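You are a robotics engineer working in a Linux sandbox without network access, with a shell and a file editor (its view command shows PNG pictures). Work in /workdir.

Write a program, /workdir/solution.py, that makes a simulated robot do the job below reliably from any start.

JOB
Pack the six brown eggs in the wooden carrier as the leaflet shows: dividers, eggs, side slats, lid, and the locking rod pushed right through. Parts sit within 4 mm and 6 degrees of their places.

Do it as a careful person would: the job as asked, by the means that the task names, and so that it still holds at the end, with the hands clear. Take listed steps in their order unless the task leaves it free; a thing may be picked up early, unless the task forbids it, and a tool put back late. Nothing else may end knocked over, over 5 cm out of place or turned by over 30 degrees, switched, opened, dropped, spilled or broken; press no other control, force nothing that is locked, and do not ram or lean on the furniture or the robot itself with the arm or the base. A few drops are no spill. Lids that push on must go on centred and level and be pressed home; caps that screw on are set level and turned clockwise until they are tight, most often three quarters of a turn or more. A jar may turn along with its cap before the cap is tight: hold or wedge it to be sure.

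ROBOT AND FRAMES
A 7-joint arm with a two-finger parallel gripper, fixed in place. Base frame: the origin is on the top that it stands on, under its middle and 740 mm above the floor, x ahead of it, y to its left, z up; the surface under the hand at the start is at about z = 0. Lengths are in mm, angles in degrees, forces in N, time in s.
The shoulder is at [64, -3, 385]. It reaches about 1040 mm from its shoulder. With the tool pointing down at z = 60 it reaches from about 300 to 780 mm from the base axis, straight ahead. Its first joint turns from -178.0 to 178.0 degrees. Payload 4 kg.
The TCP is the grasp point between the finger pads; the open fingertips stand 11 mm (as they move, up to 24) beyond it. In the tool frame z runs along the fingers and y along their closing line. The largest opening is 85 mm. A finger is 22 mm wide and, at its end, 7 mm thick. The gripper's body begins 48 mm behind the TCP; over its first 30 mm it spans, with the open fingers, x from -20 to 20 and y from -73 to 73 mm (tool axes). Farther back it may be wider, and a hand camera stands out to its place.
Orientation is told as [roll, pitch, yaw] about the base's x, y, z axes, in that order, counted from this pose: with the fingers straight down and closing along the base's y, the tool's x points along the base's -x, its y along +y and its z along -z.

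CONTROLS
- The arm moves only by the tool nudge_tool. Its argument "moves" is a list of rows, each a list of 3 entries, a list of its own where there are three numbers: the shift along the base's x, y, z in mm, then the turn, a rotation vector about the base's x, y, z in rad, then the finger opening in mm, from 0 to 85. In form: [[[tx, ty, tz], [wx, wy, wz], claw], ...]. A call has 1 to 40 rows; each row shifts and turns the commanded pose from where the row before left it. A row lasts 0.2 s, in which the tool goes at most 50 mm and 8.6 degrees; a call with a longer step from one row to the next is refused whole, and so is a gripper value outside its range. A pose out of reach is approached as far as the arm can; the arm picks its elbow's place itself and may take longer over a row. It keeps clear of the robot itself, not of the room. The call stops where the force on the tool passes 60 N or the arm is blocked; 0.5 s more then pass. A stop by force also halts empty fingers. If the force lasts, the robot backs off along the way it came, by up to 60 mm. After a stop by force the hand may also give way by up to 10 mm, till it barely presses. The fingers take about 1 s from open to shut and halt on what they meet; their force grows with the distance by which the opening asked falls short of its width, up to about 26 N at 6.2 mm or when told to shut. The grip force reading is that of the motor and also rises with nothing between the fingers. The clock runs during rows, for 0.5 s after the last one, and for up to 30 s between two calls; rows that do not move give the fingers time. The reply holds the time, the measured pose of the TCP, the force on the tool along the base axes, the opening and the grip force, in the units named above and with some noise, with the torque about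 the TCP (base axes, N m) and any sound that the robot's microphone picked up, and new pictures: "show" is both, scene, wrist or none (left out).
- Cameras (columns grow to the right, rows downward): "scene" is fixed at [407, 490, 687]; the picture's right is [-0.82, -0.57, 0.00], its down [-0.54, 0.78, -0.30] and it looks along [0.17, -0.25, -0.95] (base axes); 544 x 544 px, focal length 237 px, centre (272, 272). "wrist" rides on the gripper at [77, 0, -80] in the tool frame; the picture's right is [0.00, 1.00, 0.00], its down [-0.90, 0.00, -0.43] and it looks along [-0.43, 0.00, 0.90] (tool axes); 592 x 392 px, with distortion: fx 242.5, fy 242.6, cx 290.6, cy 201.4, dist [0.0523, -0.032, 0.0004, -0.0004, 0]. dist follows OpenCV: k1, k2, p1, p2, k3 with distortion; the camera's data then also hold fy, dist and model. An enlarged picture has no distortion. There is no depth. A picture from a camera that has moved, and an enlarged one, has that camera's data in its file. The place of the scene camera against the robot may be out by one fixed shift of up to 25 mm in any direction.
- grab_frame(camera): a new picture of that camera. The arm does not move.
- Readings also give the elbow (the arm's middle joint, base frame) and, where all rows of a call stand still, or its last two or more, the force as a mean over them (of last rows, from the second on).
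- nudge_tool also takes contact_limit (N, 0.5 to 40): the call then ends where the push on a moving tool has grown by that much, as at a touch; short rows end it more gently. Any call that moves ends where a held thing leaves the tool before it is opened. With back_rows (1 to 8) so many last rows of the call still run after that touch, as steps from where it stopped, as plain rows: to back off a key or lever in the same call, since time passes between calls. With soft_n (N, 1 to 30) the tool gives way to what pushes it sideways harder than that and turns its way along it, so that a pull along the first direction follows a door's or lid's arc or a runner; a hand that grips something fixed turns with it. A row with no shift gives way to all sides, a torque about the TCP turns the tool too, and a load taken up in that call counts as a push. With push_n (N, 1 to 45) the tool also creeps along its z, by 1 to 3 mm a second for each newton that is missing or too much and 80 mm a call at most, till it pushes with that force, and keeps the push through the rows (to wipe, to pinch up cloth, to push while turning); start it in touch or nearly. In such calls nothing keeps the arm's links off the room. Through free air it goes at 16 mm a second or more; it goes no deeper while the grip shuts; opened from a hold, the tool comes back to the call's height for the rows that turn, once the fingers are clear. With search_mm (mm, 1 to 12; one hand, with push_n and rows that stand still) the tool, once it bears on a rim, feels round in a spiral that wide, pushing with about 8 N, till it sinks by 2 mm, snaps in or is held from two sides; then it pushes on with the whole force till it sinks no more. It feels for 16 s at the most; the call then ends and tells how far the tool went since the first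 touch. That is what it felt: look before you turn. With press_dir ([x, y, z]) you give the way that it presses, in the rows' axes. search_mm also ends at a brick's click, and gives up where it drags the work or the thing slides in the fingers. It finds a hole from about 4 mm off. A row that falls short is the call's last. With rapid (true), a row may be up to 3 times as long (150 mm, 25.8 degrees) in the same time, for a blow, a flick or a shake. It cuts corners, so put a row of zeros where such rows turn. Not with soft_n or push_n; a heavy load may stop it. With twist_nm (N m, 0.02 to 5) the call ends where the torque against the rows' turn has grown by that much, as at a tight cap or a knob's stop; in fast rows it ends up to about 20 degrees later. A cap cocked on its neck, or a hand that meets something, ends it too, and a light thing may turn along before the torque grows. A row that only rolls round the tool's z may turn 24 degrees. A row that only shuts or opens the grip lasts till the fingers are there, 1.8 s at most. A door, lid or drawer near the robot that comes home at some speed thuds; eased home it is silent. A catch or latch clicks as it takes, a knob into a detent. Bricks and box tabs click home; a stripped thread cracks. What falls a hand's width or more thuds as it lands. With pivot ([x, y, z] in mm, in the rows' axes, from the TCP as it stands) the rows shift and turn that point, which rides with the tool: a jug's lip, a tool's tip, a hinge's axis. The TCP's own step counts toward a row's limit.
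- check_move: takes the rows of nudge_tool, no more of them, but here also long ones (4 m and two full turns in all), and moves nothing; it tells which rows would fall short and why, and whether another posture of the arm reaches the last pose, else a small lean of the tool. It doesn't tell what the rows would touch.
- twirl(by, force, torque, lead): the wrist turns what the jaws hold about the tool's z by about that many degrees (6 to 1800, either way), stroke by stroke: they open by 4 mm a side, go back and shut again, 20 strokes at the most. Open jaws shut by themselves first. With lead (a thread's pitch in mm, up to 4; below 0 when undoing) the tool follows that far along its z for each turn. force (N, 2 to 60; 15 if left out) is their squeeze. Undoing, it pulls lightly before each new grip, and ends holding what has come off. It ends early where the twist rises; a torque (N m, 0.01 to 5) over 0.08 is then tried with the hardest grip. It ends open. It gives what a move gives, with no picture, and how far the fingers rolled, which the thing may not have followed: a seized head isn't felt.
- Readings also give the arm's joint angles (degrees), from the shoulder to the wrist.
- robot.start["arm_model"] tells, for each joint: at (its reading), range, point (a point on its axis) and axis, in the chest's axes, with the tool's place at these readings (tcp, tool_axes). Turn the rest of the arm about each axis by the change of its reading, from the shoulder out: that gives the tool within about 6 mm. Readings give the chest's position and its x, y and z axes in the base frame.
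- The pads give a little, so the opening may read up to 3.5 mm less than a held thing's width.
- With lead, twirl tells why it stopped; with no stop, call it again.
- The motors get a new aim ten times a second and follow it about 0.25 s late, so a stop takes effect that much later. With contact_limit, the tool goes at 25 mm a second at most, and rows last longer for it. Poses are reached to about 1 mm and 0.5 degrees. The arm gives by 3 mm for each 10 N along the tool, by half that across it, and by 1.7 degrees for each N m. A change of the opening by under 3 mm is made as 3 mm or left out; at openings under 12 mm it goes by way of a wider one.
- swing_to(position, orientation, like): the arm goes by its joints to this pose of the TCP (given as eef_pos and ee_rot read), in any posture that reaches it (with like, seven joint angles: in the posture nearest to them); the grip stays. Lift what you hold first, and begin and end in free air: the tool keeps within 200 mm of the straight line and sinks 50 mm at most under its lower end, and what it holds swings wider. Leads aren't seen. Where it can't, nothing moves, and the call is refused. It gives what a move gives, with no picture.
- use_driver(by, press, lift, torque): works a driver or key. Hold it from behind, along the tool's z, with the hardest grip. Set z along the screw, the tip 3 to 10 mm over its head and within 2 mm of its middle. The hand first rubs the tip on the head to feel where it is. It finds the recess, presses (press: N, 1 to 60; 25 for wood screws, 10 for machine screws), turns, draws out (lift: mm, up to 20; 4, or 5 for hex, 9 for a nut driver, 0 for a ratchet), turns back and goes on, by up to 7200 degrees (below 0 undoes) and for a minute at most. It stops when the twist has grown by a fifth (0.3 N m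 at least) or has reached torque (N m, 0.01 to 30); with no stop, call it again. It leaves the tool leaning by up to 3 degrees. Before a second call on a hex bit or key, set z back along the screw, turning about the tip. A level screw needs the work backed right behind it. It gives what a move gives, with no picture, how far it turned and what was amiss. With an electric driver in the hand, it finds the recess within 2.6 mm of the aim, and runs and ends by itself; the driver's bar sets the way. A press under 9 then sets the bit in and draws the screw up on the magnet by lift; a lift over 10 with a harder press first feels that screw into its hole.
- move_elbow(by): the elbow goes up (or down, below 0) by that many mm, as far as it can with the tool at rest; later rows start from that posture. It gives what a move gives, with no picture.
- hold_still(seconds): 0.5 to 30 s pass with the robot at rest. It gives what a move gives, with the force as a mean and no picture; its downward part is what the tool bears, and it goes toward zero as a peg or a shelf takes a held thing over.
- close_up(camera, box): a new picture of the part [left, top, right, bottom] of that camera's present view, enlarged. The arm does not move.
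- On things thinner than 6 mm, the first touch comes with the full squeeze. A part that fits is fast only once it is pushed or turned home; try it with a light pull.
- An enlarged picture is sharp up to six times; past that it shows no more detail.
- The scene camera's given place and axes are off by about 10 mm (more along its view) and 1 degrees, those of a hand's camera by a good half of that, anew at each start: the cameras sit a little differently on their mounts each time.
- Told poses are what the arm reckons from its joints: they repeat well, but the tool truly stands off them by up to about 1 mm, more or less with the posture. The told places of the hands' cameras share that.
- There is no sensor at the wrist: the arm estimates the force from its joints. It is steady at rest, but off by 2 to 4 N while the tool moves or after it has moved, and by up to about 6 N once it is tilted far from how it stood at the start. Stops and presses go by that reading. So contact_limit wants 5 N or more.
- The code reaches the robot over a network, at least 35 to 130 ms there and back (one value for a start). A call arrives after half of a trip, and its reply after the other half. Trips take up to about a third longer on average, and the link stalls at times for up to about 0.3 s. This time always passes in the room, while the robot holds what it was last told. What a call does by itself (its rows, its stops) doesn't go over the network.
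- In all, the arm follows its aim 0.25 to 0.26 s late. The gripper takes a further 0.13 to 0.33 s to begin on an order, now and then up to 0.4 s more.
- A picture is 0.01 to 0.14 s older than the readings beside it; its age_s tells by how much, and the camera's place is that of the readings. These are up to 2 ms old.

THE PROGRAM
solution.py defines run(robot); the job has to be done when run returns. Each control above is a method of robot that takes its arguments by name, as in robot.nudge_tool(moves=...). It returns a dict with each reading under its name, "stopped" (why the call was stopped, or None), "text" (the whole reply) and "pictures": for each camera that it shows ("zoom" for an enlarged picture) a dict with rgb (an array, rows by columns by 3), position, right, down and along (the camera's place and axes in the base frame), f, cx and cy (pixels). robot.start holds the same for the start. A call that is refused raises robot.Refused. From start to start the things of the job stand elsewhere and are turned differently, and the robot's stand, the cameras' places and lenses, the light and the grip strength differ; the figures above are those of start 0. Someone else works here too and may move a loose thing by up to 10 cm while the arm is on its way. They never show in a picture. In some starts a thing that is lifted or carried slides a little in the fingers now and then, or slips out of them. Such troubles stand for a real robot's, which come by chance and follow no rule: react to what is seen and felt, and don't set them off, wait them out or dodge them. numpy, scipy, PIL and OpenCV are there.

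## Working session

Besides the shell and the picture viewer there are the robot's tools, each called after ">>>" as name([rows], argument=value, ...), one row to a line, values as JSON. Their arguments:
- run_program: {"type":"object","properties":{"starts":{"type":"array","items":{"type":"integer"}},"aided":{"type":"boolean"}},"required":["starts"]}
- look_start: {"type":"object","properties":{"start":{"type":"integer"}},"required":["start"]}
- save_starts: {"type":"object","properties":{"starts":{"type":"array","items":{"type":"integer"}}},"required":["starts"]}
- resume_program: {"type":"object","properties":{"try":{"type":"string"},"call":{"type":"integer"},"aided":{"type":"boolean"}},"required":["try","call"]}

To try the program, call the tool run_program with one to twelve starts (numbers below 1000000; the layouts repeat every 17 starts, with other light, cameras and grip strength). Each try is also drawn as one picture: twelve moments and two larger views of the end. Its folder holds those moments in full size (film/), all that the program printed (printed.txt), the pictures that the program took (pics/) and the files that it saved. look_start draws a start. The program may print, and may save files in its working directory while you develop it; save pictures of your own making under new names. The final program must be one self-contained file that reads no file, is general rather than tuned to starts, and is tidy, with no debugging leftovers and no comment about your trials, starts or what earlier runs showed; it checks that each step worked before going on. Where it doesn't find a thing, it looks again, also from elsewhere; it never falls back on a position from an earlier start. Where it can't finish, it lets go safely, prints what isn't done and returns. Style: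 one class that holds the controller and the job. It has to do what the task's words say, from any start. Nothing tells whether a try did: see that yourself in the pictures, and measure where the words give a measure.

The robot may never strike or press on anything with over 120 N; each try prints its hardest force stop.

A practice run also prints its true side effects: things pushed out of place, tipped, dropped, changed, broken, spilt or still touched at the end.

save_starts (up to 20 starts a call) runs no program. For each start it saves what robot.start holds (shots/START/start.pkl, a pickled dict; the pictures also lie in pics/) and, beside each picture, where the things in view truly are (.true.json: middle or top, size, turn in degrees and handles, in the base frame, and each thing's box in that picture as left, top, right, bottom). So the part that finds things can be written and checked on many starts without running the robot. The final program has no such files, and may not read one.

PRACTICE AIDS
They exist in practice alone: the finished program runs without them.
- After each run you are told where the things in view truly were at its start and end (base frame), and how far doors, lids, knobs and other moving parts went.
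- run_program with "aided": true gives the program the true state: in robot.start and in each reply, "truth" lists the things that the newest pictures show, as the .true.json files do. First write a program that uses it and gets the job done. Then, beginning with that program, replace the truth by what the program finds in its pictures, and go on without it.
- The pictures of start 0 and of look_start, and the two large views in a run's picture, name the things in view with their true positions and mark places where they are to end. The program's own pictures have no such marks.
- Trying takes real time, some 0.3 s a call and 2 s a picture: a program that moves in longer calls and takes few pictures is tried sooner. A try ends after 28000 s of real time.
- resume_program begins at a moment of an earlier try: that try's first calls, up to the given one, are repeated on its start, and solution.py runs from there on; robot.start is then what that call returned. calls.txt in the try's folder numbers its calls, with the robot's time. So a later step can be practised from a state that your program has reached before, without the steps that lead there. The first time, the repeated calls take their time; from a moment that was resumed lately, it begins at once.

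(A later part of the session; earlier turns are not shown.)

```bash
cd /workdir && cat src/1_head.py src/2_motion.py
```

```text
"""Packs six eggs in the wooden carrier: dividers, eggs, side slats, lid and locking rod.

Poses are 4 x 4 matrices in the base frame, in mm. Each part is known by its shape, and is
located by fitting the edges of that shape to pictures of the hand camera.
"""
from contextlib import suppress
from itertools import product
from types import SimpleNamespace

import cv2
import numpy as np
from scipy.linalg import block_diag
from scipy.ndimage import maximum_filter, maximum_filter1d
from scipy.optimize import least_squares
from scipy.spatial.transform import Rotation

# Shapes as boxes (x0, x1, y0, y1, z0, z1), each mirrored in x and y; x runs along the part.
BOXES = {
    "carrier": [(-85, 85, -56.5, 56.5, 0, 12.1), (-85, 85, 56.5, 63.8, 0, 41),
                (85, 95, -70, 70, 0, 41), (85, 95, -56.95, 56.95, 41, 72.3),
                (90.8, 95, 56.95, 62.95, 41, 72.3), (85, 95, 62.95, 70, 41, 72.3),
                (85, 95, -20, 20, 72.3, 120), (85, 95, -11.7, 11.7, 120, 128),
                (80, 85, 2.5, 6.5, 12.1, 39)],
    "long": [(-84.5, 84.5, -2, 2, 2, 14), (-82.5, 82.5, -2, 2, 0, 2),
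             (31.5, 84.5, -2, 2, 14, 26), (33, 82.5, -2, 2, 26, 28),
             (-26.5, 26.5, -2, 2, 14, 26), (-25, 25, -2, 2, 26, 28)],
    "short": [(-55, 55, -2, 2, 14, 26), (-53, 53, -2, 2, 26, 28),
              (2.5, 55, -2, 2, 2, 14), (4, 53, -2, 2, 0, 2)],
    "slat": [(-90, 90, -2.5, 2.5, 0, 31)],
    "lid": [(-84.2, 84.2, -21.2, 21.2, 0, 6), (-100, 100, 21.2, 70, 0, 6),
            (-8, 8, -34.7, 34.7, 6, 30)],
    "rack": [(-50, 50, -100, 100, 0, 10), (34, 50, 3, 37, 10, 18),
             (34, 50, 43, 77, 10, 18), (34, 50, 83, 100, 10, 18)],
    "egg": [(-20.8, 20.8, -11, 11, -17, 13), (-11, 11, -20.8, 20.8, -17, 13),
            (-16, 16, -16, 16, -23, 20), (-9, 9, -9, 9, -28, 28)],
    "rod": [(-91, 115, -6, 6, -6, 6), (-115, -91, -12, 12, -12, 12)],
    "stand": [(-122, 122, -180, 180, 78, 101)],
}
# Each plate's least tilt of the hand and the place of the grip along it.
PLATES = {"long": (12, 3), "short": (22, -15), "slat": (0, 8)}
GREEN = ("slat", "lid")
NAMES = {"carrier": "carrier", "long": "long divider", "short": "short divider", "egg": "egg",
         "slat": "side slat", "lid": "lid", "rod": "locking rod"}
COUNTS = {"carrier": 1, "rack": 1, "long": 1, "short": 2, "egg": 6, "slat": 2, "lid": 1, "rod": 1}
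# How a thing may lie: the height of its middle, its pitch and roll. The first is how it is laid out.
FALLEN_PLATE = [(height, 0, roll) for height in (6, 22, 46) for roll in (-90, 90)] + [(22, 0, 45), (22, 0, -45), (55, 0, 0)]
RESTS = {"carrier": [(64, 0, 0)], "rack": [(9, 0, 0)],
         "long": [(24, 0, 0)] + FALLEN_PLATE, "short": [(24, 0, 0)] + FALLEN_PLATE,
         "slat": [(25.5, 0, 0)] + FALLEN_PLATE, "egg": [(37, 0, 0), (28, 90, 0), (58, 90, 0)],
         "lid": [(15, 0, 0), (50, 0, 0), (87, 0, 0), (130, 0, 0)], "rod": [(28, 0, 0), (9, 2, 0), (88, 0, 0)]}
CELLS = [(x, y) for x in (-57.85, 0.0, 57.85) for y in (-28.85, 28.85)]
FLOOR_Z, CELL_WALL_Z, END_WALL_Z, POST_Z, BORE_Z = 12.1, 41.0, 72.3, 128.0, 110.55
CUP_RADIUS, BORE_RADIUS = 12.45, 6.7
NOTCH_X, GROOVE_Y, BOARD_Z = 29.0, 59.95, 14.0
EGG_RADIUS, EGG_HALF, EGG_TAPER, EGG_WAIST, EGG_SEAT_Z = 20.8, 28.0, 0.11, -3.0, 34.7

HAND_DOWN = np.diag([1.0, -1.0, -1.0])
READING_ZERO = np.diag([-1.0, 1.0, -1.0])
TRAVEL_Z, SWING_Z = 195.0, 370.0
OPEN = 85.0


class EggPacker:
    """The robot's controller and the packing job. A step that fails raises RuntimeError."""

    def __init__(self, robot):
        self.robot = robot
        self.read(robot.start)
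        self.command = self.tool.copy()
        self.claw = OPEN
        self.views = robot.start["pictures"]
        self.mount = self.inv(self.tool) @ self.told_camera(self.views["wrist"])
        self.camera_fix = {"wrist": np.eye(4), "scene": np.eye(4)}
        self.bloom = 0.7
        self.shapes = {kind: self.make_shape(kind) for kind in BOXES}
        self.hand_points = {}
        self.stand = self.thing("stand", self.pose((0, 55, 0)))
        self.things = [self.stand]
        self.carrier = None
        self.held = None
        self.tiles = []
        self.cups = []
        self.egg_trim = np.zeros(2)
        self.measure_arm(robot.start)

    # ---------------------------------------------------------------- geometry

    @staticmethod
    def pose(position=(0, 0, 0), yaw=0.0, pitch=0.0, roll=0.0):
        out = np.eye(4)
        out[:3, :3] = Rotation.from_euler("ZYX", [yaw, pitch, roll], degrees=True).as_matrix()
        out[:3, 3] = position
        return out

    @staticmethod
    def twist(six):
        """The pose of a shift (mm) and a rotation vector (degrees)."""
        out = np.eye(4)
        out[:3, :3] = Rotation.from_rotvec(six[3:], degrees=True).as_matrix()
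        out[:3, 3] = six[:3]
        return out

    @staticmethod
    def turn_of(pose):
        return Rotation.from_matrix(pose[:3, :3]).as_rotvec(degrees=True)

    @staticmethod
    def yaw_of(pose):
        return float(np.degrees(np.arctan2(pose[1, 0], pose[0, 0])))

    @staticmethod
    def lean_of(pose):
        return float(np.degrees(np.arccos(np.clip(pose[2, 2], -1, 1))))

    @staticmethod
    def inv(pose):
        return np.linalg.inv(pose)

    @staticmethod
    def apply(pose, points):
        return np.asarray(points, float) @ pose[:3, :3].T + pose[:3, 3]

    @staticmethod
    def wrap(angle, period=360.0):
        return (angle + period / 2) % period - period / 2

    def difference(self, start, end):
        """The shift and turn, in start's axes, that lead from start to end."""
        change = self.inv(start) @ end
        return np.array([*change[:3, 3], *self.turn_of(change)])

    def raised(self, pose, by):
        return self.pose((0, 0, by)) @ pose

    def backed(self, tool, by):
        return tool @ self.pose((0, 0, -by))

    def turned(self, pose, turn, about):
        """The pose turned by a rotation vector (degrees) about a point."""
        return self.twist([*about, *turn]) @ self.pose(-np.asarray(about)) @ pose

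    @staticmethod
    def turn_between(first, second):
        """The least turn (degrees) that lays one direction on another."""
        return Rotation.align_vectors([second], [first])[0].as_rotvec(degrees=True)

    def hand(self, position, heading, tilt=0.0, roll=0.0):
        """A tool pose: the camera's side faces heading, and the fingers swing that way by tilt."""
        out = self.pose(position, heading, -tilt, roll)
        out[:3, :3] = out[:3, :3] @ HAND_DOWN
        return out

    # ------------------------------------------------------------------ shapes

    @staticmethod
    def thing(kind, pose):
        """A thing of the scene. Once it is packed, seat is its pose in the carrier."""
        return SimpleNamespace(kind=kind, pose=pose, seat=None)

    def corners_of(self, thing):
        return self.apply(thing.pose, self.shapes[thing.kind].corners)

    def middle_of(self, thing):
        return self.apply(thing.pose, self.shapes[thing.kind].middle)

    @staticmethod
    def mirrored(rows, in_x=True):
        boxes = {(*sorted((sx * x0, sx * x1)), *sorted((sy * y0, sy * y1)), z0, z1)
                 for x0, x1, y0, y1, z0, z1 in rows
                 for sx in ((1, -1) if in_x else (1,)) for sy in (1, -1)}
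        return np.array(sorted(boxes), float).reshape(-1, 3, 2)

    @staticmethod
    def box_distance(boxes, points):
        """How far each point is from the nearest box; below 0 inside one."""
        gap = np.maximum(boxes[None, :, :, 0] - points[:, None], points[:, None] - boxes[None, :, :, 1])
        return (np.linalg.norm(np.maximum(gap, 0), axis=2) + np.minimum(gap.max(2), 0)).min(1)

    @staticmethod
    def behind(boxes, points, eye, margin):
        """Which points the boxes, grown by margin, hide from the eye."""
        ray = (eye - points + 1e-7)[:, None]
        first = (boxes[None, :, :, 0] - margin - points[:, None]) / ray
        second = (boxes[None, :, :, 1] + margin - points[:, None]) / ray
        enter, leave = np.minimum(first, second).max(2), np.maximum(first, second).min(2)
        return ((leave > np.maximum(enter, 0)) & (enter < 1)).any(1)

    @staticmethod
    def circle(centre, radius, axis, count=20):
        angle = (np.arange(count)[:, None] + 0.5) * 2 * np.pi / count
        u, v = np.eye(3)[(axis + 1) % 3], np.eye(3)[(axis + 2) % 3]
        return np.hstack([centre + radius * (np.cos(angle) * u + np.sin(angle) * v),
                          np.cos(angle) * v - np.sin(angle) * u])

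    def box_edges(self, boxes, spacing):
        """Rows of point and direction along the outer edges of a union of boxes."""
        rows = []
        for low, high in boxes.transpose(0, 2, 1):
            for axis in range(3):
                count = max(3, int((high - low)[axis] / spacing))
                grid = np.meshgrid((np.arange(count) + 0.7) / (count + 0.4), (0, 1), (0, 1), indexing="ij")
                shares = np.roll(np.array(grid).T.reshape(-1, 3), axis, 1)
                rows.append(np.hstack([low + shares * (high - low), 0 * shares + np.eye(3)[axis]]))
        rows = np.vstack(rows)
        u, v = np.roll(rows[:, 3:], 1, 1), np.roll(rows[:, 3:], 2, 1)
        filled = sum(self.box_distance(boxes, rows[:, :3] + 0.05 * (a * u + b * v)) < 0
                     for a in (1, -1) for b in (1, -1))
        return rows[filled == 1]

    def make_shape(self, kind):
        boxes = self.mirrored(BOXES[kind], in_x=kind != "rod")
        edges = [self.box_edges(boxes, 4.0)]
        if kind == "carrier":
            edges += [self.circle((x, y, FLOOR_Z), CUP_RADIUS, 2) for x, y in CELLS]
            edges += [self.circle((x, 0, BORE_Z), BORE_RADIUS, 0) for x in (-95, -85, 85, 95)]
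        low, high = boxes[:, :, 0].min(0), boxes[:, :, 1].max(0)
        corners = np.array(np.meshgrid(*zip(low, high))).reshape(3, -1).T
        edges = np.random.default_rng(0).permutation(np.vstack(edges))
        return SimpleNamespace(boxes=boxes, edges=edges, high=high, corners=corners, middle=(low + high) / 2)

    @staticmethod
    def limb(height, radius, slope, eye):
        """The outline of a body turned about z, as seen from the eye."""
        cosine = (radius + slope * (eye[2] - height)) / max(np.hypot(*eye[:2]), 1e-6)
        rows = []
        for side in (1, -1):
            angle = np.arctan2(eye[1], eye[0]) + side * np.arccos(np.clip(cosine, -1, 1))
            points = np.column_stack([radius * np.cos(angle), radius * np.sin(angle), height])
            along = np.cross(np.column_stack([np.cos(angle), np.sin(angle), -slope]), eye - points)
            rows.append(np.hstack([points, along / np.linalg.norm(along, axis=1)[:, None]])[abs(cosine) < 1])
        return np.vstack(rows)

    def rod_outline(self, eye):
        x = np.arange(-109.5, 115, 3.0)
        radius = np.where(x < -91, 12.0, np.interp(x, [109, 115], [6, 4]))
        sides = self.limb(x, radius, np.where(x > 109, -1 / 3, 0), np.roll(eye, -1))
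        rows = [sides[:, [2, 0, 1, 5, 3, 4]]]
        for place, size, facing in ((115, 4, 1), (-91, 12, 1), (-115, 9.3, -1)):
            rim = self.circle((place, 0, 0), size, 0, 28)
            near_side = rim[:, 1:3] @ eye[1:] > size ** 2
            rows.append(rim[near_side | (facing * (eye[0] - place) > 0)])
        return np.vstack(rows)

    @staticmethod
    def egg_outline(eye, count=72):
        def surface(unit):
            bulge = EGG_RADIUS * (1 - EGG_TAPER * unit[..., 2:])
            return np.concatenate([bulge * unit[..., :2], EGG_HALF * unit[..., 2:]], axis=-1)

        ahead = eye / np.linalg.norm(eye)
        u, v = np.linalg.svd(ahead[None])[2][1:]
        around = np.linspace(0, 2 * np.pi, count, endpoint=False)[:, None, None]
        rise = np.linspace(-0.7, 0.9, 65)[None, :, None]
        outward = np.cos(around) * u + np.sin(around) * v
        stretch = np.array([EGG_RADIUS, EGG_RADIUS, EGG_HALF])
        unit = (np.cos(rise) * outward + np.sin(rise) * ahead) / stretch
        points = surface(unit / np.linalg.norm(unit, axis=2, keepdims=True))
        spread = (points * outward).sum(2) / ((eye - points) @ ahead)
        rim = points[np.arange(count), spread.argmax(1)]
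        along = np.roll(rim, 1, 0) - np.roll(rim, -1, 0)
        return np.hstack([rim, along / np.linalg.norm(along, axis=1)[:, None]])

    def outline(self, kind, eye, most=2000):
        """The edges of a shape that an eye, given in the shape's own frame, can see."""
        if kind == "egg":
            return self.egg_outline(eye)
        if kind == "rod":
            return self.rod_outline(eye)
        shape = self.shapes[kind]
        edges = shape.edges[:most]
        edges = edges[~self.behind(shape.boxes, edges[:, :3], eye, -0.02)]
        if kind in GREEN:
            return edges[~self.behind(shape.boxes, edges[:, :3], 2 * edges[:, :3] - eye, -0.02)]
        return edges

    @staticmethod
    def tip_length(opening):
        """How far the fingertips stand beyond the TCP."""
        return 11 + 0.93 * (np.sqrt(57.15 ** 2 - (opening / 2 - 4.9) ** 2) - 43.0)

    def hand_boxes(self, opening):
        half, tip = opening / 2, self.tip_length(opening)
        return self.mirrored([
            (-11, 11, half, half + 7.5, tip - 18, tip), (-11, 11, half, half + 14, tip - 34, tip - 18),
            (-14, 14, half, half + 34, tip - 46, tip - 34), (-20, 20, half, half + 40, -48, tip - 46),
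            (-20, 20, -45, 45, -78, -48), (-14, 14, 45, min(65 + half / 3, 74), -78, -48),
            (-38, 38, -38, 38, -300, -78), (-58, -38, -15, 15, -122, -72),
            (65, 100, -13, 13, -109, -74), (38, 85, -46, 46, -170, -138)], in_x=False)

    def gap(self, points, without=None):
        """The least distance, up to 20 mm, between these points and the known things."""
        least = 20.0
        for thing in self.things:
            shape, local = self.shapes[thing.kind], self.apply(self.inv(thing.pose), points)
            near = (np.abs(local - shape.middle) < shape.high - shape.middle + max(least, 0)).all(1)
            if thing is not without and near.any():
                least = min(least, self.box_distance(shape.boxes, local[near]).min())
        return least

    def clearance(self, tool, opening, without=None, floor=0.0):
        """The least distance between the hand at that pose and the table or a known thing."""
        opening = round(opening)
        if opening not in self.hand_points:
            self.hand_points[opening] = self.box_edges(self.hand_boxes(opening), 4.0)[:, :3]
        points = self.apply(tool, self.hand_points[opening])
        return min(points[:, 2].min() - floor, self.gap(points, without))

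    # ------------------------------------------------------------------ motion

    def measure_arm(self, start):
        model = start["arm_model"]
        joints = np.array(model["point"]) + start["chest position"]
        self.shoulder = np.array([*joints[0, :2], joints[1, 2]])
        self.hand_length = np.linalg.norm(np.array(model["tcp"]) - model["point"][5])
        self.joint_limits = np.array(model["range"])[:, 1]
        self.links = upper, fore = np.linalg.norm(joints[[3, 5]] - joints[[1, 3]], axis=1)
        folded = np.sqrt(upper ** 2 + fore ** 2 + 2 * upper * fore * np.cos(np.radians(self.joint_limits[3])))
        self.wrist_range = (folded + 10, upper + fore - 14)

    def told_pose(self, position, angles):
        tool = self.pose(position, *angles[::-1])
        tool[:3, :3] = tool[:3, :3] @ READING_ZERO
        return tool

    def read(self, reply):
        self.tool = self.told_pose(reply["eef_pos"], reply["ee_rot"])
        self.width = float(reply["width"])
        self.joints = np.array(reply["joint angles"], float)
        self.stopped = reply["stopped"]

    def wrist_of(self, tool):
        return tool[:3, 3] - self.hand_length * tool[:3, 2] - self.shoulder

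    def bearing_of(self, point):
        return float(np.degrees(np.arctan2(point[1] - self.shoulder[1], point[0] - self.shoulder[0])))

    def arm_coordinates(self, tool):
        """The wrist's bearing and radius, the TCP's height, and the hand's heading, tilt and roll."""
        wrist = self.wrist_of(tool)
        bearing = np.degrees(np.arctan2(wrist[1], wrist[0]))
        heading, pitch, roll = Rotation.from_matrix(tool[:3, :3] @ HAND_DOWN).as_euler("ZYX", degrees=True)
        return np.array([bearing, np.hypot(*wrist[:2]), tool[2, 3],
                         bearing + self.wrap(heading - bearing), -pitch, roll])

    def from_arm_coordinates(self, coordinates):
        bearing, radius, height, *angles = coordinates
        tool = self.hand((0, 0, height), *angles)
        outward = np.array([np.cos(np.radians(bearing)), np.sin(np.radians(bearing))])
        tool[:2, 3] = self.shoulder[:2] + radius * outward + self.hand_length * tool[:2, 2]
        return tool

    def posture(self, tool):
        """The joint angles that give this pose with the elbow up and the wrist least twisted."""
        wrist, (upper, fore) = self.wrist_of(tool), self.links
        span, bearing = np.linalg.norm(wrist), np.arctan2(wrist[1], wrist[0])
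        elbow = np.arccos(np.clip((span ** 2 - upper ** 2 - fore ** 2) / (2 * upper * fore), -1, 1))
        shoulder = np.arccos(wrist[2] / span) - np.arctan2(fore * np.sin(elbow), upper + fore * np.cos(elbow))
        forearm = Rotation.from_euler("ZY", [bearing, shoulder + elbow])
        first, bend, last = (forearm.inv() * Rotation.from_matrix(tool[:3, :3])).as_euler("ZYZ", degrees=True)
        wrists = self.wrap(np.array([(-first, bend, 180 - last), (180 - first, -bend, -last)]))
        strain = np.abs(wrists[:, 0] - self.joints[4] / 3) + 1000 * (np.abs(wrists[:, ::2]).max(1) > 150)
        return np.array([*np.degrees([bearing, shoulder, 0, elbow]), *wrists[strain.argmin()]])

    def reachable(self, tool):
        joints = self.posture(tool)
        within_limits = joints[1] > -2 and (np.abs(joints) < self.joint_limits - (25, 10, 0, 0, 25, 5, 25)).all()
        return within_limits and self.wrist_range[0] < np.linalg.norm(self.wrist_of(tool)) < self.wrist_range[1]

    def free(self, tool, opening, part, room=0.5, floor=0.0):
        """Whether the hand has reach and room at that pose, and on its way in."""
        return (self.reachable(tool) and self.reachable(self.raised(tool, 35))
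                and all(self.clearance(self.backed(tool, by), opening, part, floor) > room for by in (0, 30)))

    def send(self, poses, **options):
        """Commands the poses, a row each. Tells whether the arm went all the way."""
        for first in range(0, len(poses), 40):
            rows = []
            for pose in poses[first:first + 40]:
                # The robot rounds each row, so the rest is carried on to the next.
                shift = (pose[:3, 3] - self.command[:3, 3]).round(1)
                turn = np.radians(self.turn_of(pose @ self.inv(self.command))).round(3)
                rows.append([shift.tolist(), turn.tolist(), float(self.claw)])
                self.command = self.pose(shift) @ self.turned(self.command, np.degrees(turn), self.command[:3, 3])
            self.read(self.robot.nudge_tool(moves=rows, **options))
            if self.stopped or np.linalg.norm(self.tool[:3, 3] - self.command[:3, 3]) > 6:
                self.command = self.tool.copy()
                return False
        return True

    def line(self, start, end, step):
        shift, turn = end[:3, 3] - start[:3, 3], self.turn_of(self.inv(start) @ end)
        count = int(max(np.linalg.norm(shift) / step, np.linalg.norm(turn) / 6)) + 1
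        return [self.pose(shift * share) @ start @ self.twist([0, 0, 0, *(turn * share)])
                for share in np.arange(1, count + 1) / count]

    def arc(self, start, end):
        """Stations on a way round the robot's base, so close that the tool hardly sags between them."""
        first, last = self.arm_coordinates(start), self.arm_coordinates(end)
        poses = [self.from_arm_coordinates(first + share * (last - first)) for share in np.linspace(0, 1, 25)]
        swept = np.abs(np.diff([self.posture(pose)[:6] for pose in poses], axis=0)).max(1).cumsum()
        stations = np.searchsorted(swept, np.linspace(0, swept[-1], int(swept[-1] / 25) + 2)[1:-1])
        return [poses[k + 1] for k in np.unique(stations)] + [end]

    def move(self, target, step=20.0, **options):
        return self.send(self.line(self.command, target, step) + [target], **options)

    def reach(self, target, step=20.0, **options):
        if not self.send(self.line(self.command, target, step) + [target] * 2, **options):
            raise RuntimeError(f"the arm did not get to {target[:3, 3].round()} ({self.stopped})")

    def swing(self, target):
        """Goes to a pose in free air by the joints, which keeps the elbow up and clear of the room."""
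        position = target[:3, 3].round(1)
        angles = Rotation.from_matrix(target[:3, :3] @ READING_ZERO).as_euler("xyz", degrees=True).round(1)
        try:
            self.read(self.robot.swing_to(position=position.tolist(), orientation=angles.tolist(),
                                          like=self.posture(target).tolist()))
        except self.robot.Refused:
            return self.move(target)
        self.command = self.tool.copy() if self.stopped else self.told_pose(position, angles)
        return not self.stopped

    def within_reach(self, tool):
        """The pose, moved toward the robot or away from it as far as the arm's length demands."""
        coordinates = self.arm_coordinates(tool)
        limits = np.square(self.wrist_range) - self.wrist_of(tool)[2] ** 2
        coordinates[1] = np.clip(coordinates[1], *np.sqrt(np.maximum(limits, 0)))
        return self.from_arm_coordinates(coordinates)

    def overhead(self, tool, height):
        """The pose raised to at least that height, or more if the hand lies on its side."""
        rise = height + 80 * max(0.0, 2 * abs(tool[2, 1]) - 1) - tool[2, 3]
        return self.within_reach(self.raised(tool, rise)) if rise > 1 else tool

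    def travel(self, target, height=TRAVEL_Z):
        """Goes up to at least that height, across, and down to the target."""
        start, end = self.overhead(self.command, height), self.overhead(target, height)
        if not ((start is self.command or self.move(start)) and all(map(self.swing, self.arc(start, end)))):
            raise RuntimeError(f"the arm was stopped on its way ({self.stopped})")
        if end is not target:
            self.reach(target)

    def grip(self, opening):
        self.claw = opening
        self.send([self.command] * 3)

    def settle(self, target, points, tolerance, tries=14):
        """Approaches the target anew until points that ride with the tool are where they should be.

        The tolerance is in mm along the hand's heading, across it, and upward.
        """
        axes = self.pose(yaw=self.yaw_of(target))[:3, :3]
        wanted = self.apply(target, points)
        aim = target
        self.move(aim, 10)
        for attempt in range(tries):
            error = (self.apply(self.tool, points) - wanted) @ axes / tolerance
            if np.abs(error).max() < 1 + 0.04 * attempt:
                break
            turn = self.turn_of(self.inv(self.tool) @ target)
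            askew = np.abs(error - error.mean(0)).max() > 0.6
            shift = -axes @ (error.mean(0) * tolerance)
            aim = self.pose(0.35 * shift) @ aim @ self.twist([0, 0, 0, *(0.35 * turn * askew)])
            side = (-1) ** attempt * (1.2 + 0.13 * (attempt % 5))
            away = self.pose((side, side, 1.3)) @ aim @ self.twist([0, 0, 0, 0, 0, 0.7 * side * askew])
            self.send([away, aim, aim])
        return (self.apply(self.tool, points) - wanted) @ axes
```

```bash
cd /workdir && cat src/3_vision.py
```

```text
    # ---------------------------------------------------------------- pictures

    @staticmethod
    def told_camera(picture):
        out = np.eye(4)
        axes = np.column_stack([picture["right"], picture["down"], picture["along"]])
        out[:3, :3] = Rotation.from_matrix(axes).as_matrix()
        out[:3, 3] = picture["position"]
        return out

    def camera_of(self, shot):
        return shot.told @ self.camera_fix[shot.camera]

    def project(self, shot, points):
        """Pixels and depths of points of the base frame."""
        local = self.apply(self.inv(self.camera_of(shot)), points)
        depth = np.maximum(local[..., 2:], 1.0)
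        return shot.f * local[..., :2] / depth + shot.centre, depth[..., 0]

    def shoot(self, points=None, camera="wrist"):
        """A picture, enlarged as far as it still shows these points."""
        view = self.views[camera]
        size = np.array(view["rgb"].shape[1::-1], float)
        middle, half = size / 2, size / 2
        told = self.tool @ self.mount if camera == "wrist" else self.told_camera(view)
        if points is not None:
            local = self.apply(self.inv(told @ self.camera_fix[camera]), points)
            pixels = view["f"] * local[:, :2] / np.maximum(local[:, 2:], 10) + (view["cx"], view["cy"])
            low, high = np.clip(pixels.min(0) - 12, 0, size), np.clip(pixels.max(0) + 12, 0, size)
            half = size / 2 * np.clip(((high - low) / size).max(), 1 / 6, 1)
            middle = np.clip((low + high) / 2, half, size - half)
        box = [int(round(value)) for value in (*(middle - half), *(middle + half))]
        picture = self.robot.close_up(camera=camera, box=box)["pictures"]["zoom"]
        if self.held:
            self.held.pose = self.tool @ self.held.in_hand
        return SimpleNamespace(camera=camera, rgb=np.asarray(picture["rgb"]), f=picture["f"], smooth={},
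                               centre=np.array([picture["cx"], picture["cy"]]) - 0.5,
                               told=told, tool=self.tool, opening=self.width)

    def in_picture(self, shot, points):
        pixels, depth = self.project(shot, points)
        return (depth > 15) & (pixels > 3).all(1) & (pixels < np.array(shot.rgb.shape[1::-1]) - 4).all(1)

    def unhidden(self, shot, points, without=None):
        """Which points lie in the picture with neither the hand nor another known thing before them."""
        seen = self.in_picture(shot, points)
        hand = self.hand_boxes(shot.opening)
        solids = [(shot.tool, hand[hand[:, 0, 1] < 60] if shot.camera == "wrist" else hand, 1.5)]
        solids += [(thing.pose, self.shapes[thing.kind].boxes, -0.3) for thing in self.things if thing is not without]
        eye = self.camera_of(shot)[:3, 3]
        for pose, boxes, margin in solids:
            back = self.inv(pose)
            seen[seen] = ~self.behind(boxes, self.apply(back, points[seen]), self.apply(back, eye), margin)
        return seen

    def visible_edges(self, thing, pose, shot):
        edges = self.outline(thing.kind, (self.inv(pose) @ self.camera_of(shot))[:3, 3])
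        return edges[self.unhidden(shot, self.apply(pose, edges[:, :3]), thing)]

    @staticmethod
    def greenness(colours):
        return 400 * (colours[..., 1:2] - colours[..., :1]) / (colours[..., 1:2] + colours[..., :1] + 40)

    def scan_edges(self, kind, edges, pose, shot, span):
        """Measures the contrast across each edge, for span mm to both sides of where it should be.

        The slopes tell how the edges move in the picture with the pose and with the thing's thickness.
        """
        points = edges[:, :3]
        pixels, depth = self.project(shot, self.apply(pose, points))
        along = self.project(shot, self.apply(pose, points + 0.1 * edges[:, 3:]))[0] - pixels
        length = np.linalg.norm(along, axis=1) + 1e-9
        along /= length[:, None]
        normal = along[:, ::-1] * (1, -1)
        scale = shot.f / depth
        step = np.maximum(span * scale, 3.0) / 12
        blur = max(0.7, round(float(np.median(step)) * 1.4) / 2)
        if blur not in shot.smooth:
            shot.smooth[blur] = cv2.GaussianBlur(shot.rgb.astype(np.float32), (0, 0), blur)
        across = (step[:, None] * np.arange(-13, 14))[:, :, None] * normal[:, None]
        colours = 0
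        for aside in (-1.3 * blur, 0, 1.3 * blur):
            grid = ((pixels + aside * along)[:, None] + across).astype(np.float32)
            colours += cv2.remap(shot.smooth[blur], grid, None, cv2.INTER_CUBIC, borderMode=cv2.BORDER_REPLICATE) / 3
        if kind in GREEN:
            tones = self.greenness(colours)
            nearby = maximum_filter1d(tones[:, 1:-1, 0], 2 * int(3 * blur / np.median(step)) + 3)
            gain = np.clip(nearby / 15, 0, 1)
        else:
            tones, gain = colours, 160 / (colours[:, 1:-1].max(2) + 40)
        contrast = gain * np.linalg.norm(tones[:, 2:] - tones[:, :-2], axis=2)
        contrast *= ((length > 0.03 * scale) * np.hypot(blur, 1) / step)[:, None]
        moved = [self.apply(self.twist(0.01 * unit), points) for unit in np.eye(6)]
        moved.append(points + np.sign(points) * (0, 0.01, 0))
        slopes = [((self.project(shot, self.apply(pose, each))[0] - pixels) * normal).sum(1) / 0.01 for each in moved]
        return SimpleNamespace(points=points, pixels=pixels, normal=normal, scale=scale, step=step,
                               contrast=contrast, light=colours.sum(2), slopes=np.column_stack(slopes))

    @staticmethod
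    def nearest_edges(scan):
        """For each scan line its likeliest edge: offset in pixels, weight, and how far the light falls there.

        Blur makes the bright side of an edge look larger, in proportion to that fall.
        """
        contrast = scan.contrast
        inner = contrast[:, 1:-1]
        peaks = (inner >= contrast[:, 2:]) & (inner > contrast[:, :-2])
        score = peaks * inner * np.exp(-0.5 * (np.arange(-11, 12) / 7) ** 2)
        best, row = score.argmax(1) + 1, np.arange(len(contrast))
        before, peak, after = contrast[row, best - 1], contrast[row, best], contrast[row, best + 1]
        between = 0.5 * (before - after) / np.minimum(before - 2 * peak + after, -1e-6)
        aside = np.ceil(2 / scan.step).astype(int)
        near, far = (scan.light[row, np.clip(best + 1 + side * aside, 0, 26)] for side in (-1, 1))
        offset = (best - 12 + np.clip(between, -0.5, 0.5)) * scan.step
        return offset, np.clip(peak / 45, 0, 1) * peaks.any(1), (near - far) / (near + far + 5)

    @staticmethod
    def joined(scans):
        return SimpleNamespace(**{key: np.concatenate([vars(scan)[key] for scan in scans]) for key in vars(scans[0])})

    @staticmethod
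    def best_trial(scan, spread, span):
        """Of many small changes of pose, the one that lays the edges on the most contrast."""
        sway = np.abs(scan.slopes[:, :6] / scan.scale[:, None])
        limit = np.minimum(spread, 0.8 * span / (np.percentile(sway, 97, axis=0) + 1e-6))
        rows = np.arange(0, len(scan.step), len(scan.step) // 700 + 1)
        worth = scan.contrast / (scan.contrast + 40)

        def best(trials):
            columns = np.rint(trials * limit @ (scan.slopes / scan.step[:, None])[rows, :6].T).astype(int)
            return trials[(worth[rows, np.clip(columns + 12, 0, 24)].sum(1) - (trials ** 2).sum(1)).argmax()]

        cloud = np.random.default_rng(0).uniform(-1, 1, (2000, 6))
        cloud[0] = 0
        trial = best(cloud)
        for size in (0.5, 0.25):
            trial = best(np.clip(trial + size * cloud[:500], -1, 1))
            for unit in np.eye(6):
                trial = best(np.clip(trial + np.linspace(-2, 2, 81)[:, None] * unit, -1, 1))
        return trial

    def fit(self, thing, shots, spread, span):
        """Fits a thing's edges to the pictures, starting from its present pose.

        spread tells how far it may be off along and about its own axes, and span how far (mm) an
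        edge may be from its place. Gives the pose and the share of the edges that were found.
        """
        pose, spread = thing.pose, np.array(spread, float)
        stages = [(span * 0.55 ** k, True) for k in range(8) if span * 0.55 ** k > 1.6]
        support = 0.0
        for stage, (reach, coarse) in enumerate(stages + [(1.6, False), (1.0, False), (0.7, False)]):
            if stage <= len(stages):
                edges = [(self.visible_edges(thing, pose, shot), shot) for shot in shots]
            scans = [self.scan_edges(thing.kind, rows, pose, shot, reach) for rows, shot in edges if len(rows) > 5]
            if not scans:
                return thing.pose, 0.0
            scan = self.joined(scans)
            if coarse:
                pose = pose @ self.twist(self.best_trial(scan, spread * 0.6 ** stage, reach))
                continue
            offset, weight, fall = self.nearest_edges(scan)
            offset -= self.bloom * fall
            noise = np.hypot(0.35, 0.2 * reach * scan.scale)
            # The thickness and each picture's place are left a little free, so that they do not bend the pose.
            slopes = np.hstack([scan.slopes, block_diag(*[each.normal * each.scale[:, None] for each in scans])])
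            freedom = np.array([*spread, 0.2, *np.repeat([0.05] + [0.3] * (len(scans) - 1), 2)])
            gone, change = np.zeros((2, len(freedom)))
            gone[:6] = self.difference(thing.pose, pose)
            for slack in (3, 2, 1.5, 1, 1):
                miss = (offset - slopes @ change) / noise
                trust = (0.15 * weight ** 2 / noise ** 2 / (1 + (miss / slack) ** 2))[:, None] * slopes
                change = np.linalg.solve(trust.T @ slopes + np.diag(freedom ** -2),
                                         trust.T @ offset - gone / freedom ** 2)
            pose = pose @ self.twist(change[:6])
            support = float(np.mean((np.abs(miss) < 2.2) & (weight > 0.25)))
        return pose, support

    def apparent_carrier(self, shot):
        """Where the carrier seems to stand in the picture of a camera that is not calibrated yet, and the support."""
        self.forget([self.carrier])
        yaws = self.yaw_of(self.carrier.pose) + np.arange(-3, 4, 1.5)
        rests = [(height, 0, 0) for height in range(40, 89, 8)]
        found = self.search("carrier", shot, rests, self.middle_of(self.carrier), 100, yaws)
        seeming = self.thing("carrier", found[0][1] if found else self.carrier.pose)
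        for span in (6, 4, 2):
            seeming.pose, support = self.fit(seeming, [shot], (15, 15, 15, 1, 1, 1.5), span)
        self.things.append(self.carrier)
        return seeming.pose, support

    def calibrate(self, shots):
        """Finds how the hand camera truly sits, from several views of the carrier. Tells whether they all agree."""
        matches = []
        for shot in shots:
            pose, support = self.apparent_carrier(shot)
            if support > 0.5:
                scan = self.scan_edges("carrier", self.visible_edges(self.carrier, pose, shot), pose, shot, 1.0)
                matches.append((shot, scan, *self.nearest_edges(scan)))
        if len(matches) < len(shots) - 1:
            return False

        def misses(values):
            self.camera_fix["wrist"] = self.twist(values[:6])
            out = [values / freedom]
            for (shot, scan, offset, weight, fall), arm_error in zip(matches, values[13:].reshape(-1, 3)):
                points = self.apply(self.carrier.pose @ self.twist(values[6:12]), scan.points) + arm_error
                miss = ((self.project(shot, points)[0] - scan.pixels) * scan.normal).sum(1) - offset + values[12] * fall
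                miss *= weight / np.hypot(0.3, 0.15 * scan.scale)
                out.append(0.3 * miss / (1 + miss ** 2) ** 0.25)
            return np.concatenate(out)

        freedom = np.array([8, 8, 8, 1, 1, 1, 20, 20, 0.3, 0.03, 0.03, 5, 1] + [0.3] * 3 * len(matches))
        values = least_squares(misses, np.zeros(len(freedom))).x
        self.camera_fix["wrist"] = self.twist(values[:6])
        self.carrier.pose = self.carrier.pose @ self.twist(values[6:12])
        self.bloom = values[12]
        return all(self.fit(self.carrier, [shot], (0.5, 0.5, 0.5, 0.1, 0.1, 0.2), 1.6)[1] > 0.5 for shot, *_ in matches)

    def calibrate_scene(self):
        """Finds how the scene camera truly sits, from its view of the carrier. Tells whether it saw it."""
        for margin in (55, 15):
            shot = self.scene_shot(self.carrier, margin)
            pose, support = self.apparent_carrier(shot)
            self.camera_fix["scene"] = self.inv(shot.told) @ self.carrier.pose @ self.inv(pose) @ self.camera_of(shot)
        return support > 0.55

    def scene_shot(self, thing, margin=10):
        corners = self.corners_of(thing)
        return self.shoot(np.vstack([corners - margin, corners + margin]), "scene")

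    def viewpoint(self, point, heading, distance, tilt=25.0):
        """A pose within reach from which the hand camera looks at the point, as near as may be to that asked."""
        options = sorted(((turn, lean, roll) for turn in (0, -30, 30, -60, 60, 180) for lean in range(-40, 41, 8)
                          for roll in range(-32, 33, 8)), key=lambda o: abs(o[0]) / 2 + abs(o[1]) + 1.3 * abs(o[2]))
        for turn, lean, roll in options:
            tool = self.hand((0, 0, 0), heading + turn, tilt + lean, roll)
            tool[:3, 3] = point - self.apply(tool @ self.mount, (0, -0.08 * distance, distance))
            if self.reachable(tool) and self.clearance(tool, self.width, self.held) > 15:
                return tool
        raise RuntimeError(f"no view of {np.round(point)} is within reach")

    def look_at(self, thing, heading, distance, tilt=25.0, aside=0.0):
        point = self.middle_of(thing) + aside * self.pose(yaw=heading)[:3, 1]
        self.travel(self.viewpoint(point, heading, distance, tilt))
        return self.shoot(self.corners_of(thing))
```

```bash
cd /workdir && cat src/4_find.py
```

```text
    # ----------------------------------------------------------------- finding

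    def colour_map(self, kind, colours):
        """How well each pixel has the colour of that kind: green, or yellower than the table."""
        green = np.clip(self.greenness(colours)[..., 0] / 15, 0, 1)
        if kind in GREEN:
            return green
        yellow = (colours[..., 1] - colours[..., 2]) / (colours[..., 1] + colours[..., 2] + 40)
        return (1 - green) * np.clip((yellow - np.clip(np.percentile(yellow, 40), 0.07, 0.13)) / 0.05 - 0.4, 0, 1)

    def edge_maps(self, kind, shot, reach):
        """For each of twelve directions, how clear an edge of no known thing lies near each pixel; then, what is red."""
        colours = cv2.GaussianBlur(shot.rgb.astype(np.float32), (0, 0), 0.9)
        down, right = np.gradient(self.greenness(colours) if kind in GREEN else 160 * np.log(colours + 40), axis=(0, 1))
        steep = np.sqrt((down ** 2 + right ** 2).sum(2)) + 1e-6
        worth = steep / (steep + 8) * (0.3 + 0.7 * maximum_filter(self.colour_map(kind, colours), 5))
        for thing in self.things:
            edges = self.visible_edges(thing, thing.pose, shot)
            for pixel, depth in zip(*self.project(shot, self.apply(thing.pose, edges[:, :3]))):
                cv2.circle(worth, np.rint(pixel).astype(int), int(2 * shot.f / depth + 1), 0, -1)
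        facing = [np.linalg.norm(np.cos(angle) * down - np.sin(angle) * right, axis=2) / steep
                  for angle in np.arange(12) * np.pi / 12]
        maps = np.array([cv2.blur(maximum_filter(worth * each ** 24, 2 * reach + 1), (3, 3)) for each in facing])
        red = np.clip(-self.greenness(colours)[..., 0] / 50 - 2.2, 0, 1)
        maps = np.array([*(maps - 0.5 * maps.mean(0)), red], np.float32)
        return np.pad(maps, ((0, 0), (1, 1), (1, 1)), constant_values=0.15)

    def match(self, kind, shot, maps, pose, shifts):
        """How well the outline lies on edges when the pose is moved by each of the shifts."""
        camera = self.camera_of(shot)
        edges = self.outline(kind, (self.inv(pose) @ camera)[:3, 3], 240)
        edges = edges[np.linspace(0, len(edges) - 1, 90).astype(int)]
        points = self.apply(pose, edges[:, :3])
        along = self.project(shot, points + edges[:, 3:] @ pose[:3, :3].T)[0] - self.project(shot, points)[0]
        layer = np.rint(np.arctan2(along[:, 1], along[:, 0]) * 12 / np.pi).astype(int) % 12
        if kind == "rod":
            points[::6], layer[::6] = self.apply(pose, np.linspace((-111, 0, 0), (-95, 0, 0), 15)), 12
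        x, y, z = (self.apply(self.inv(camera), points).T[:, None].astype(np.float32)
                   + (shifts @ camera[:3, :3]).T[:, :, None].astype(np.float32))
        zoom = float(shot.f) / np.maximum(z, 1)
        columns = np.clip(x * zoom + float(shot.centre[0] + 1.5), 0, maps.shape[2] - 1).astype(np.int32)
        rows = np.clip(y * zoom + float(shot.centre[1] + 1.5), 0, maps.shape[1] - 1).astype(np.int32)
        # Edges of a rare direction, such as a plate's ends, count for more.
        weight = np.bincount(layer)[layer] ** -0.3
        return maps.take((layer * maps.shape[1] + rows) * maps.shape[2] + columns) @ weight / weight.sum()

    def search(self, kind, shot, rests, around, radius, yaws=None):
        """The likeliest poses of a kind within radius of a point, as (score, pose), the best first."""
        maps = self.edge_maps(kind, shot, int(2.5 * shot.f / self.project(shot, around)[1] + 0.8))
        middle, size = self.shapes[kind].middle, np.array(shot.rgb.shape[1::-1])
        shifts = np.mgrid[-48:50:4, -48:50:4, 0:1].reshape(3, -1).T
        steps = np.arange(50 - radius, radius, 100)
        if yaws is None:
            yaws = np.arange(0, 360 if kind == "rod" else 180, 20 if kind == "egg" else 3)
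        found = []
        for (height, pitch, roll), x, y in product(rests, around[0] + steps, around[1] + steps):
            columns, rows = np.clip(self.project(shot, shifts + (x, y, height))[0] + 1, 0, size + 1).astype(int).T
            if maps[:, rows, columns].max() < 0.35:
                continue
            best = []
            for yaw in yaws[:1] if kind == "egg" and not pitch else yaws:
                pose = self.pose((x, y, height), yaw, pitch, roll) @ self.pose(-middle)
                scores = self.match(kind, shot, maps, pose, shifts)
                for _ in range(4 if kind == "egg" else 2):
                    peak = shifts[scores.argmax()]
                    best.append((scores.max(), self.pose(peak) @ pose))
                    scores[np.abs(shifts - peak).max(1) < 25] = 0
            found += self.distinct(kind, best, 4)
        return self.distinct(kind, found, 12)

    def distinct(self, kind, found, count):
        """The best of these (score, pose), leaving out those that lie as a better one does."""
        kept = []
        for score, pose in sorted(found, key=lambda each: -each[0]):
            middle = (*self.shapes[kind].middle, 1)
            if all(np.linalg.norm((pose - other) @ middle) > 25 or pose[:3, 2] @ other[:3, 2] < 0.8 for _, other in kept):
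                kept.append((score, pose))
                if len(kept) == count:
                    break
        return kept

    def view_of(self, point, radius, distance, tilt, turn=0.0, aside=0.0):
        """A picture of all that lies within radius of a point."""
        frame = self.pose(point, self.bearing_of(point) + turn)
        tool = self.viewpoint(self.apply(frame, (0, aside, 0)), self.yaw_of(frame), distance, tilt)
        self.travel(tool, max(TRAVEL_Z, tool[2, 3] - 80))
        return self.shoot(self.circle(point, radius, 2)[:, :3])

    def survey(self, turn):
        """Pictures of the whole table from high above, each with the point at its middle."""
        tiles = []
        for radius, bearings in ((690, (35, 10, -15, -40)), (460, (-55, -20, 15)), (240, (5, -50))):
            for bearing in bearings:
                point = self.apply(self.pose((*self.shoulder[:2], 20), bearing + turn / 2), (radius + 2 * turn, 0, 0))
                tiles.append((self.view_of(point, 175, 480, 10, turn), point))
        return tiles

    def polish(self, kind, pose, shots, maps):
        """Tries other heights and leans for a fallen thing, against all the pictures."""
        middle = self.shapes[kind].middle
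        ray = self.apply(pose, middle) - self.camera_of(shots[0])[:3, 3]
        shifts = np.mgrid[-6:7:3, -6:7:3, -24:25:4].reshape(3, -1).T @ np.array([(1, 0, 0), (0, 1, 0), ray / ray[2]])
        best = []
        for angles in product((0, -3, 3), (0, -6, 6, -12, 12), (0, -15, 15, -30, 30)):
            trial = pose @ self.pose(middle, *angles) @ self.pose(-middle)
            scores = sum(self.match(kind, shot, each, trial, shifts) for shot, each in zip(shots, maps))
            best.append((scores.max(), self.pose(shifts[scores.argmax()]) @ trial))
        return max(best, key=lambda each: each[0])[1]

    def inspect(self, kind, point, rests):
        """Looks at a place from three sides, and notes the things of that kind that the pictures bear out."""
        shots = [self.view_of(point, 135, 340, tilt, 0, aside) for tilt, aside in ((30, 0), (10, -100), (10, 100))]
        poses = [pose for _, pose in self.search(kind, shots[0], rests, point, 150)]
        spread = (5, 5, 2 if self.carrier else 12, 0.05, 0.05, 3)
        if len(rests) > 1:
            maps = [self.edge_maps(kind, shot, 3) for shot in shots]
            poses = [self.polish(kind, pose, shots, maps) for pose in poses]
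            poses += [pose @ self.pose(2 * self.shapes[kind].middle, 0, 180) for pose in poses if kind in ("egg", "long", "short")]
            spread = (4, 4, 4, 25, 25, 0.01) if kind == "egg" else (4, 4, 4, 10, 4, 3)
        self.note([(kind, pose) for pose in poses], shots, spread)
        for rack in self.loose("rack") if kind == "rack" else ():
            slots = [(plate, rack.pose @ self.pose((0, y, 10))) for plate in PLATES for y in range(-80, 81, 40)]
            self.note(slots, shots, (10, 1, 0.3, 10, 0.05, 1))

    def note(self, guesses, shots, spread):
        """Fits each guess (kind, pose) to the pictures, and adds the best ones to the known things."""
        found = []
        for kind, pose in guesses:
            thing = self.thing(kind, pose)
            for span in (1.3 * max(spread[:3]), 3):
                thing.pose, support = self.fit(thing, shots, spread, span)
            in_view = np.mean([self.in_picture(shot, self.corners_of(thing)) for shot in shots])
            # A short divider also fits the middle of a longer plate, so length decides a close match.
            if support > 0.55 and in_view > 0.7 and self.middle_of(thing)[2] > -1:
                found.append((support + self.shapes[kind].high[0] / 300, thing))
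        for _, thing in sorted(found, key=lambda each: -each[0]):
            core = np.linspace(self.apply(thing.pose, (-1, 0, 0)), self.apply(thing.pose, (1, 0, 0)), 9) - thing.pose[:3, 3]
            core = self.middle_of(thing) + 0.8 * self.shapes[thing.kind].high[0] * core
            if self.missing(thing.kind) and self.gap(core) > 0.5:
                self.things.append(thing)

    def loose(self, kind):
        return [thing for thing in self.things if thing.kind == kind and thing.seat is None]

    def missing(self, kind):
        return sum(thing.kind == kind for thing in self.things) < COUNTS[kind]

    def forget(self, things):
        self.things = [thing for thing in self.things if all(thing is not other for other in things)]

    def follow_leads(self, kind, tiles, rests):
        """Inspects the places that look most like that kind in these pictures, until none of it is missing."""
        if self.missing(kind):
            found = [each for shot, point in tiles for each in self.search(kind, shot, rests, point, 300)]
            visited = [self.middle_of(thing) for thing in self.loose(kind)]
            for _, pose in self.distinct(kind, found, COUNTS[kind] + 2):
                point = self.apply(pose, self.shapes[kind].middle)
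                if self.missing(kind) and all(np.linalg.norm(point - other) > 30 for other in visited):
                    self.inspect(kind, point, rests)
                    visited += [point] + [self.middle_of(thing) for thing in self.loose(kind)]

    def find(self, kind, last_seen=()):
        """The nearest unpacked thing of a kind. What is missing is sought where it was last seen, then all over."""
        rests = RESTS[kind] if last_seen else RESTS[kind][:1]
        for index, point in enumerate(last_seen):
            if self.missing(kind) and all(np.linalg.norm(point - other) > 30 for other in last_seen[:index]):
                self.inspect(kind, point, rests)
        for turn in (0, 30, -30):
            if not self.missing(kind) or turn and self.loose(kind) and not last_seen:
                break
            if turn or last_seen or not self.tiles:
                self.tiles = self.survey(turn)
            if kind in PLATES:
                self.follow_leads("rack", self.tiles, RESTS["rack"])
            self.follow_leads(kind, self.tiles, RESTS[kind] if turn else rests)
        if not self.loose(kind):
            raise RuntimeError(f"no {NAMES[kind]} was found")
        return min(self.loose(kind), key=lambda thing: np.linalg.norm(thing.pose[:2, 3] - self.shoulder[:2]))
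```

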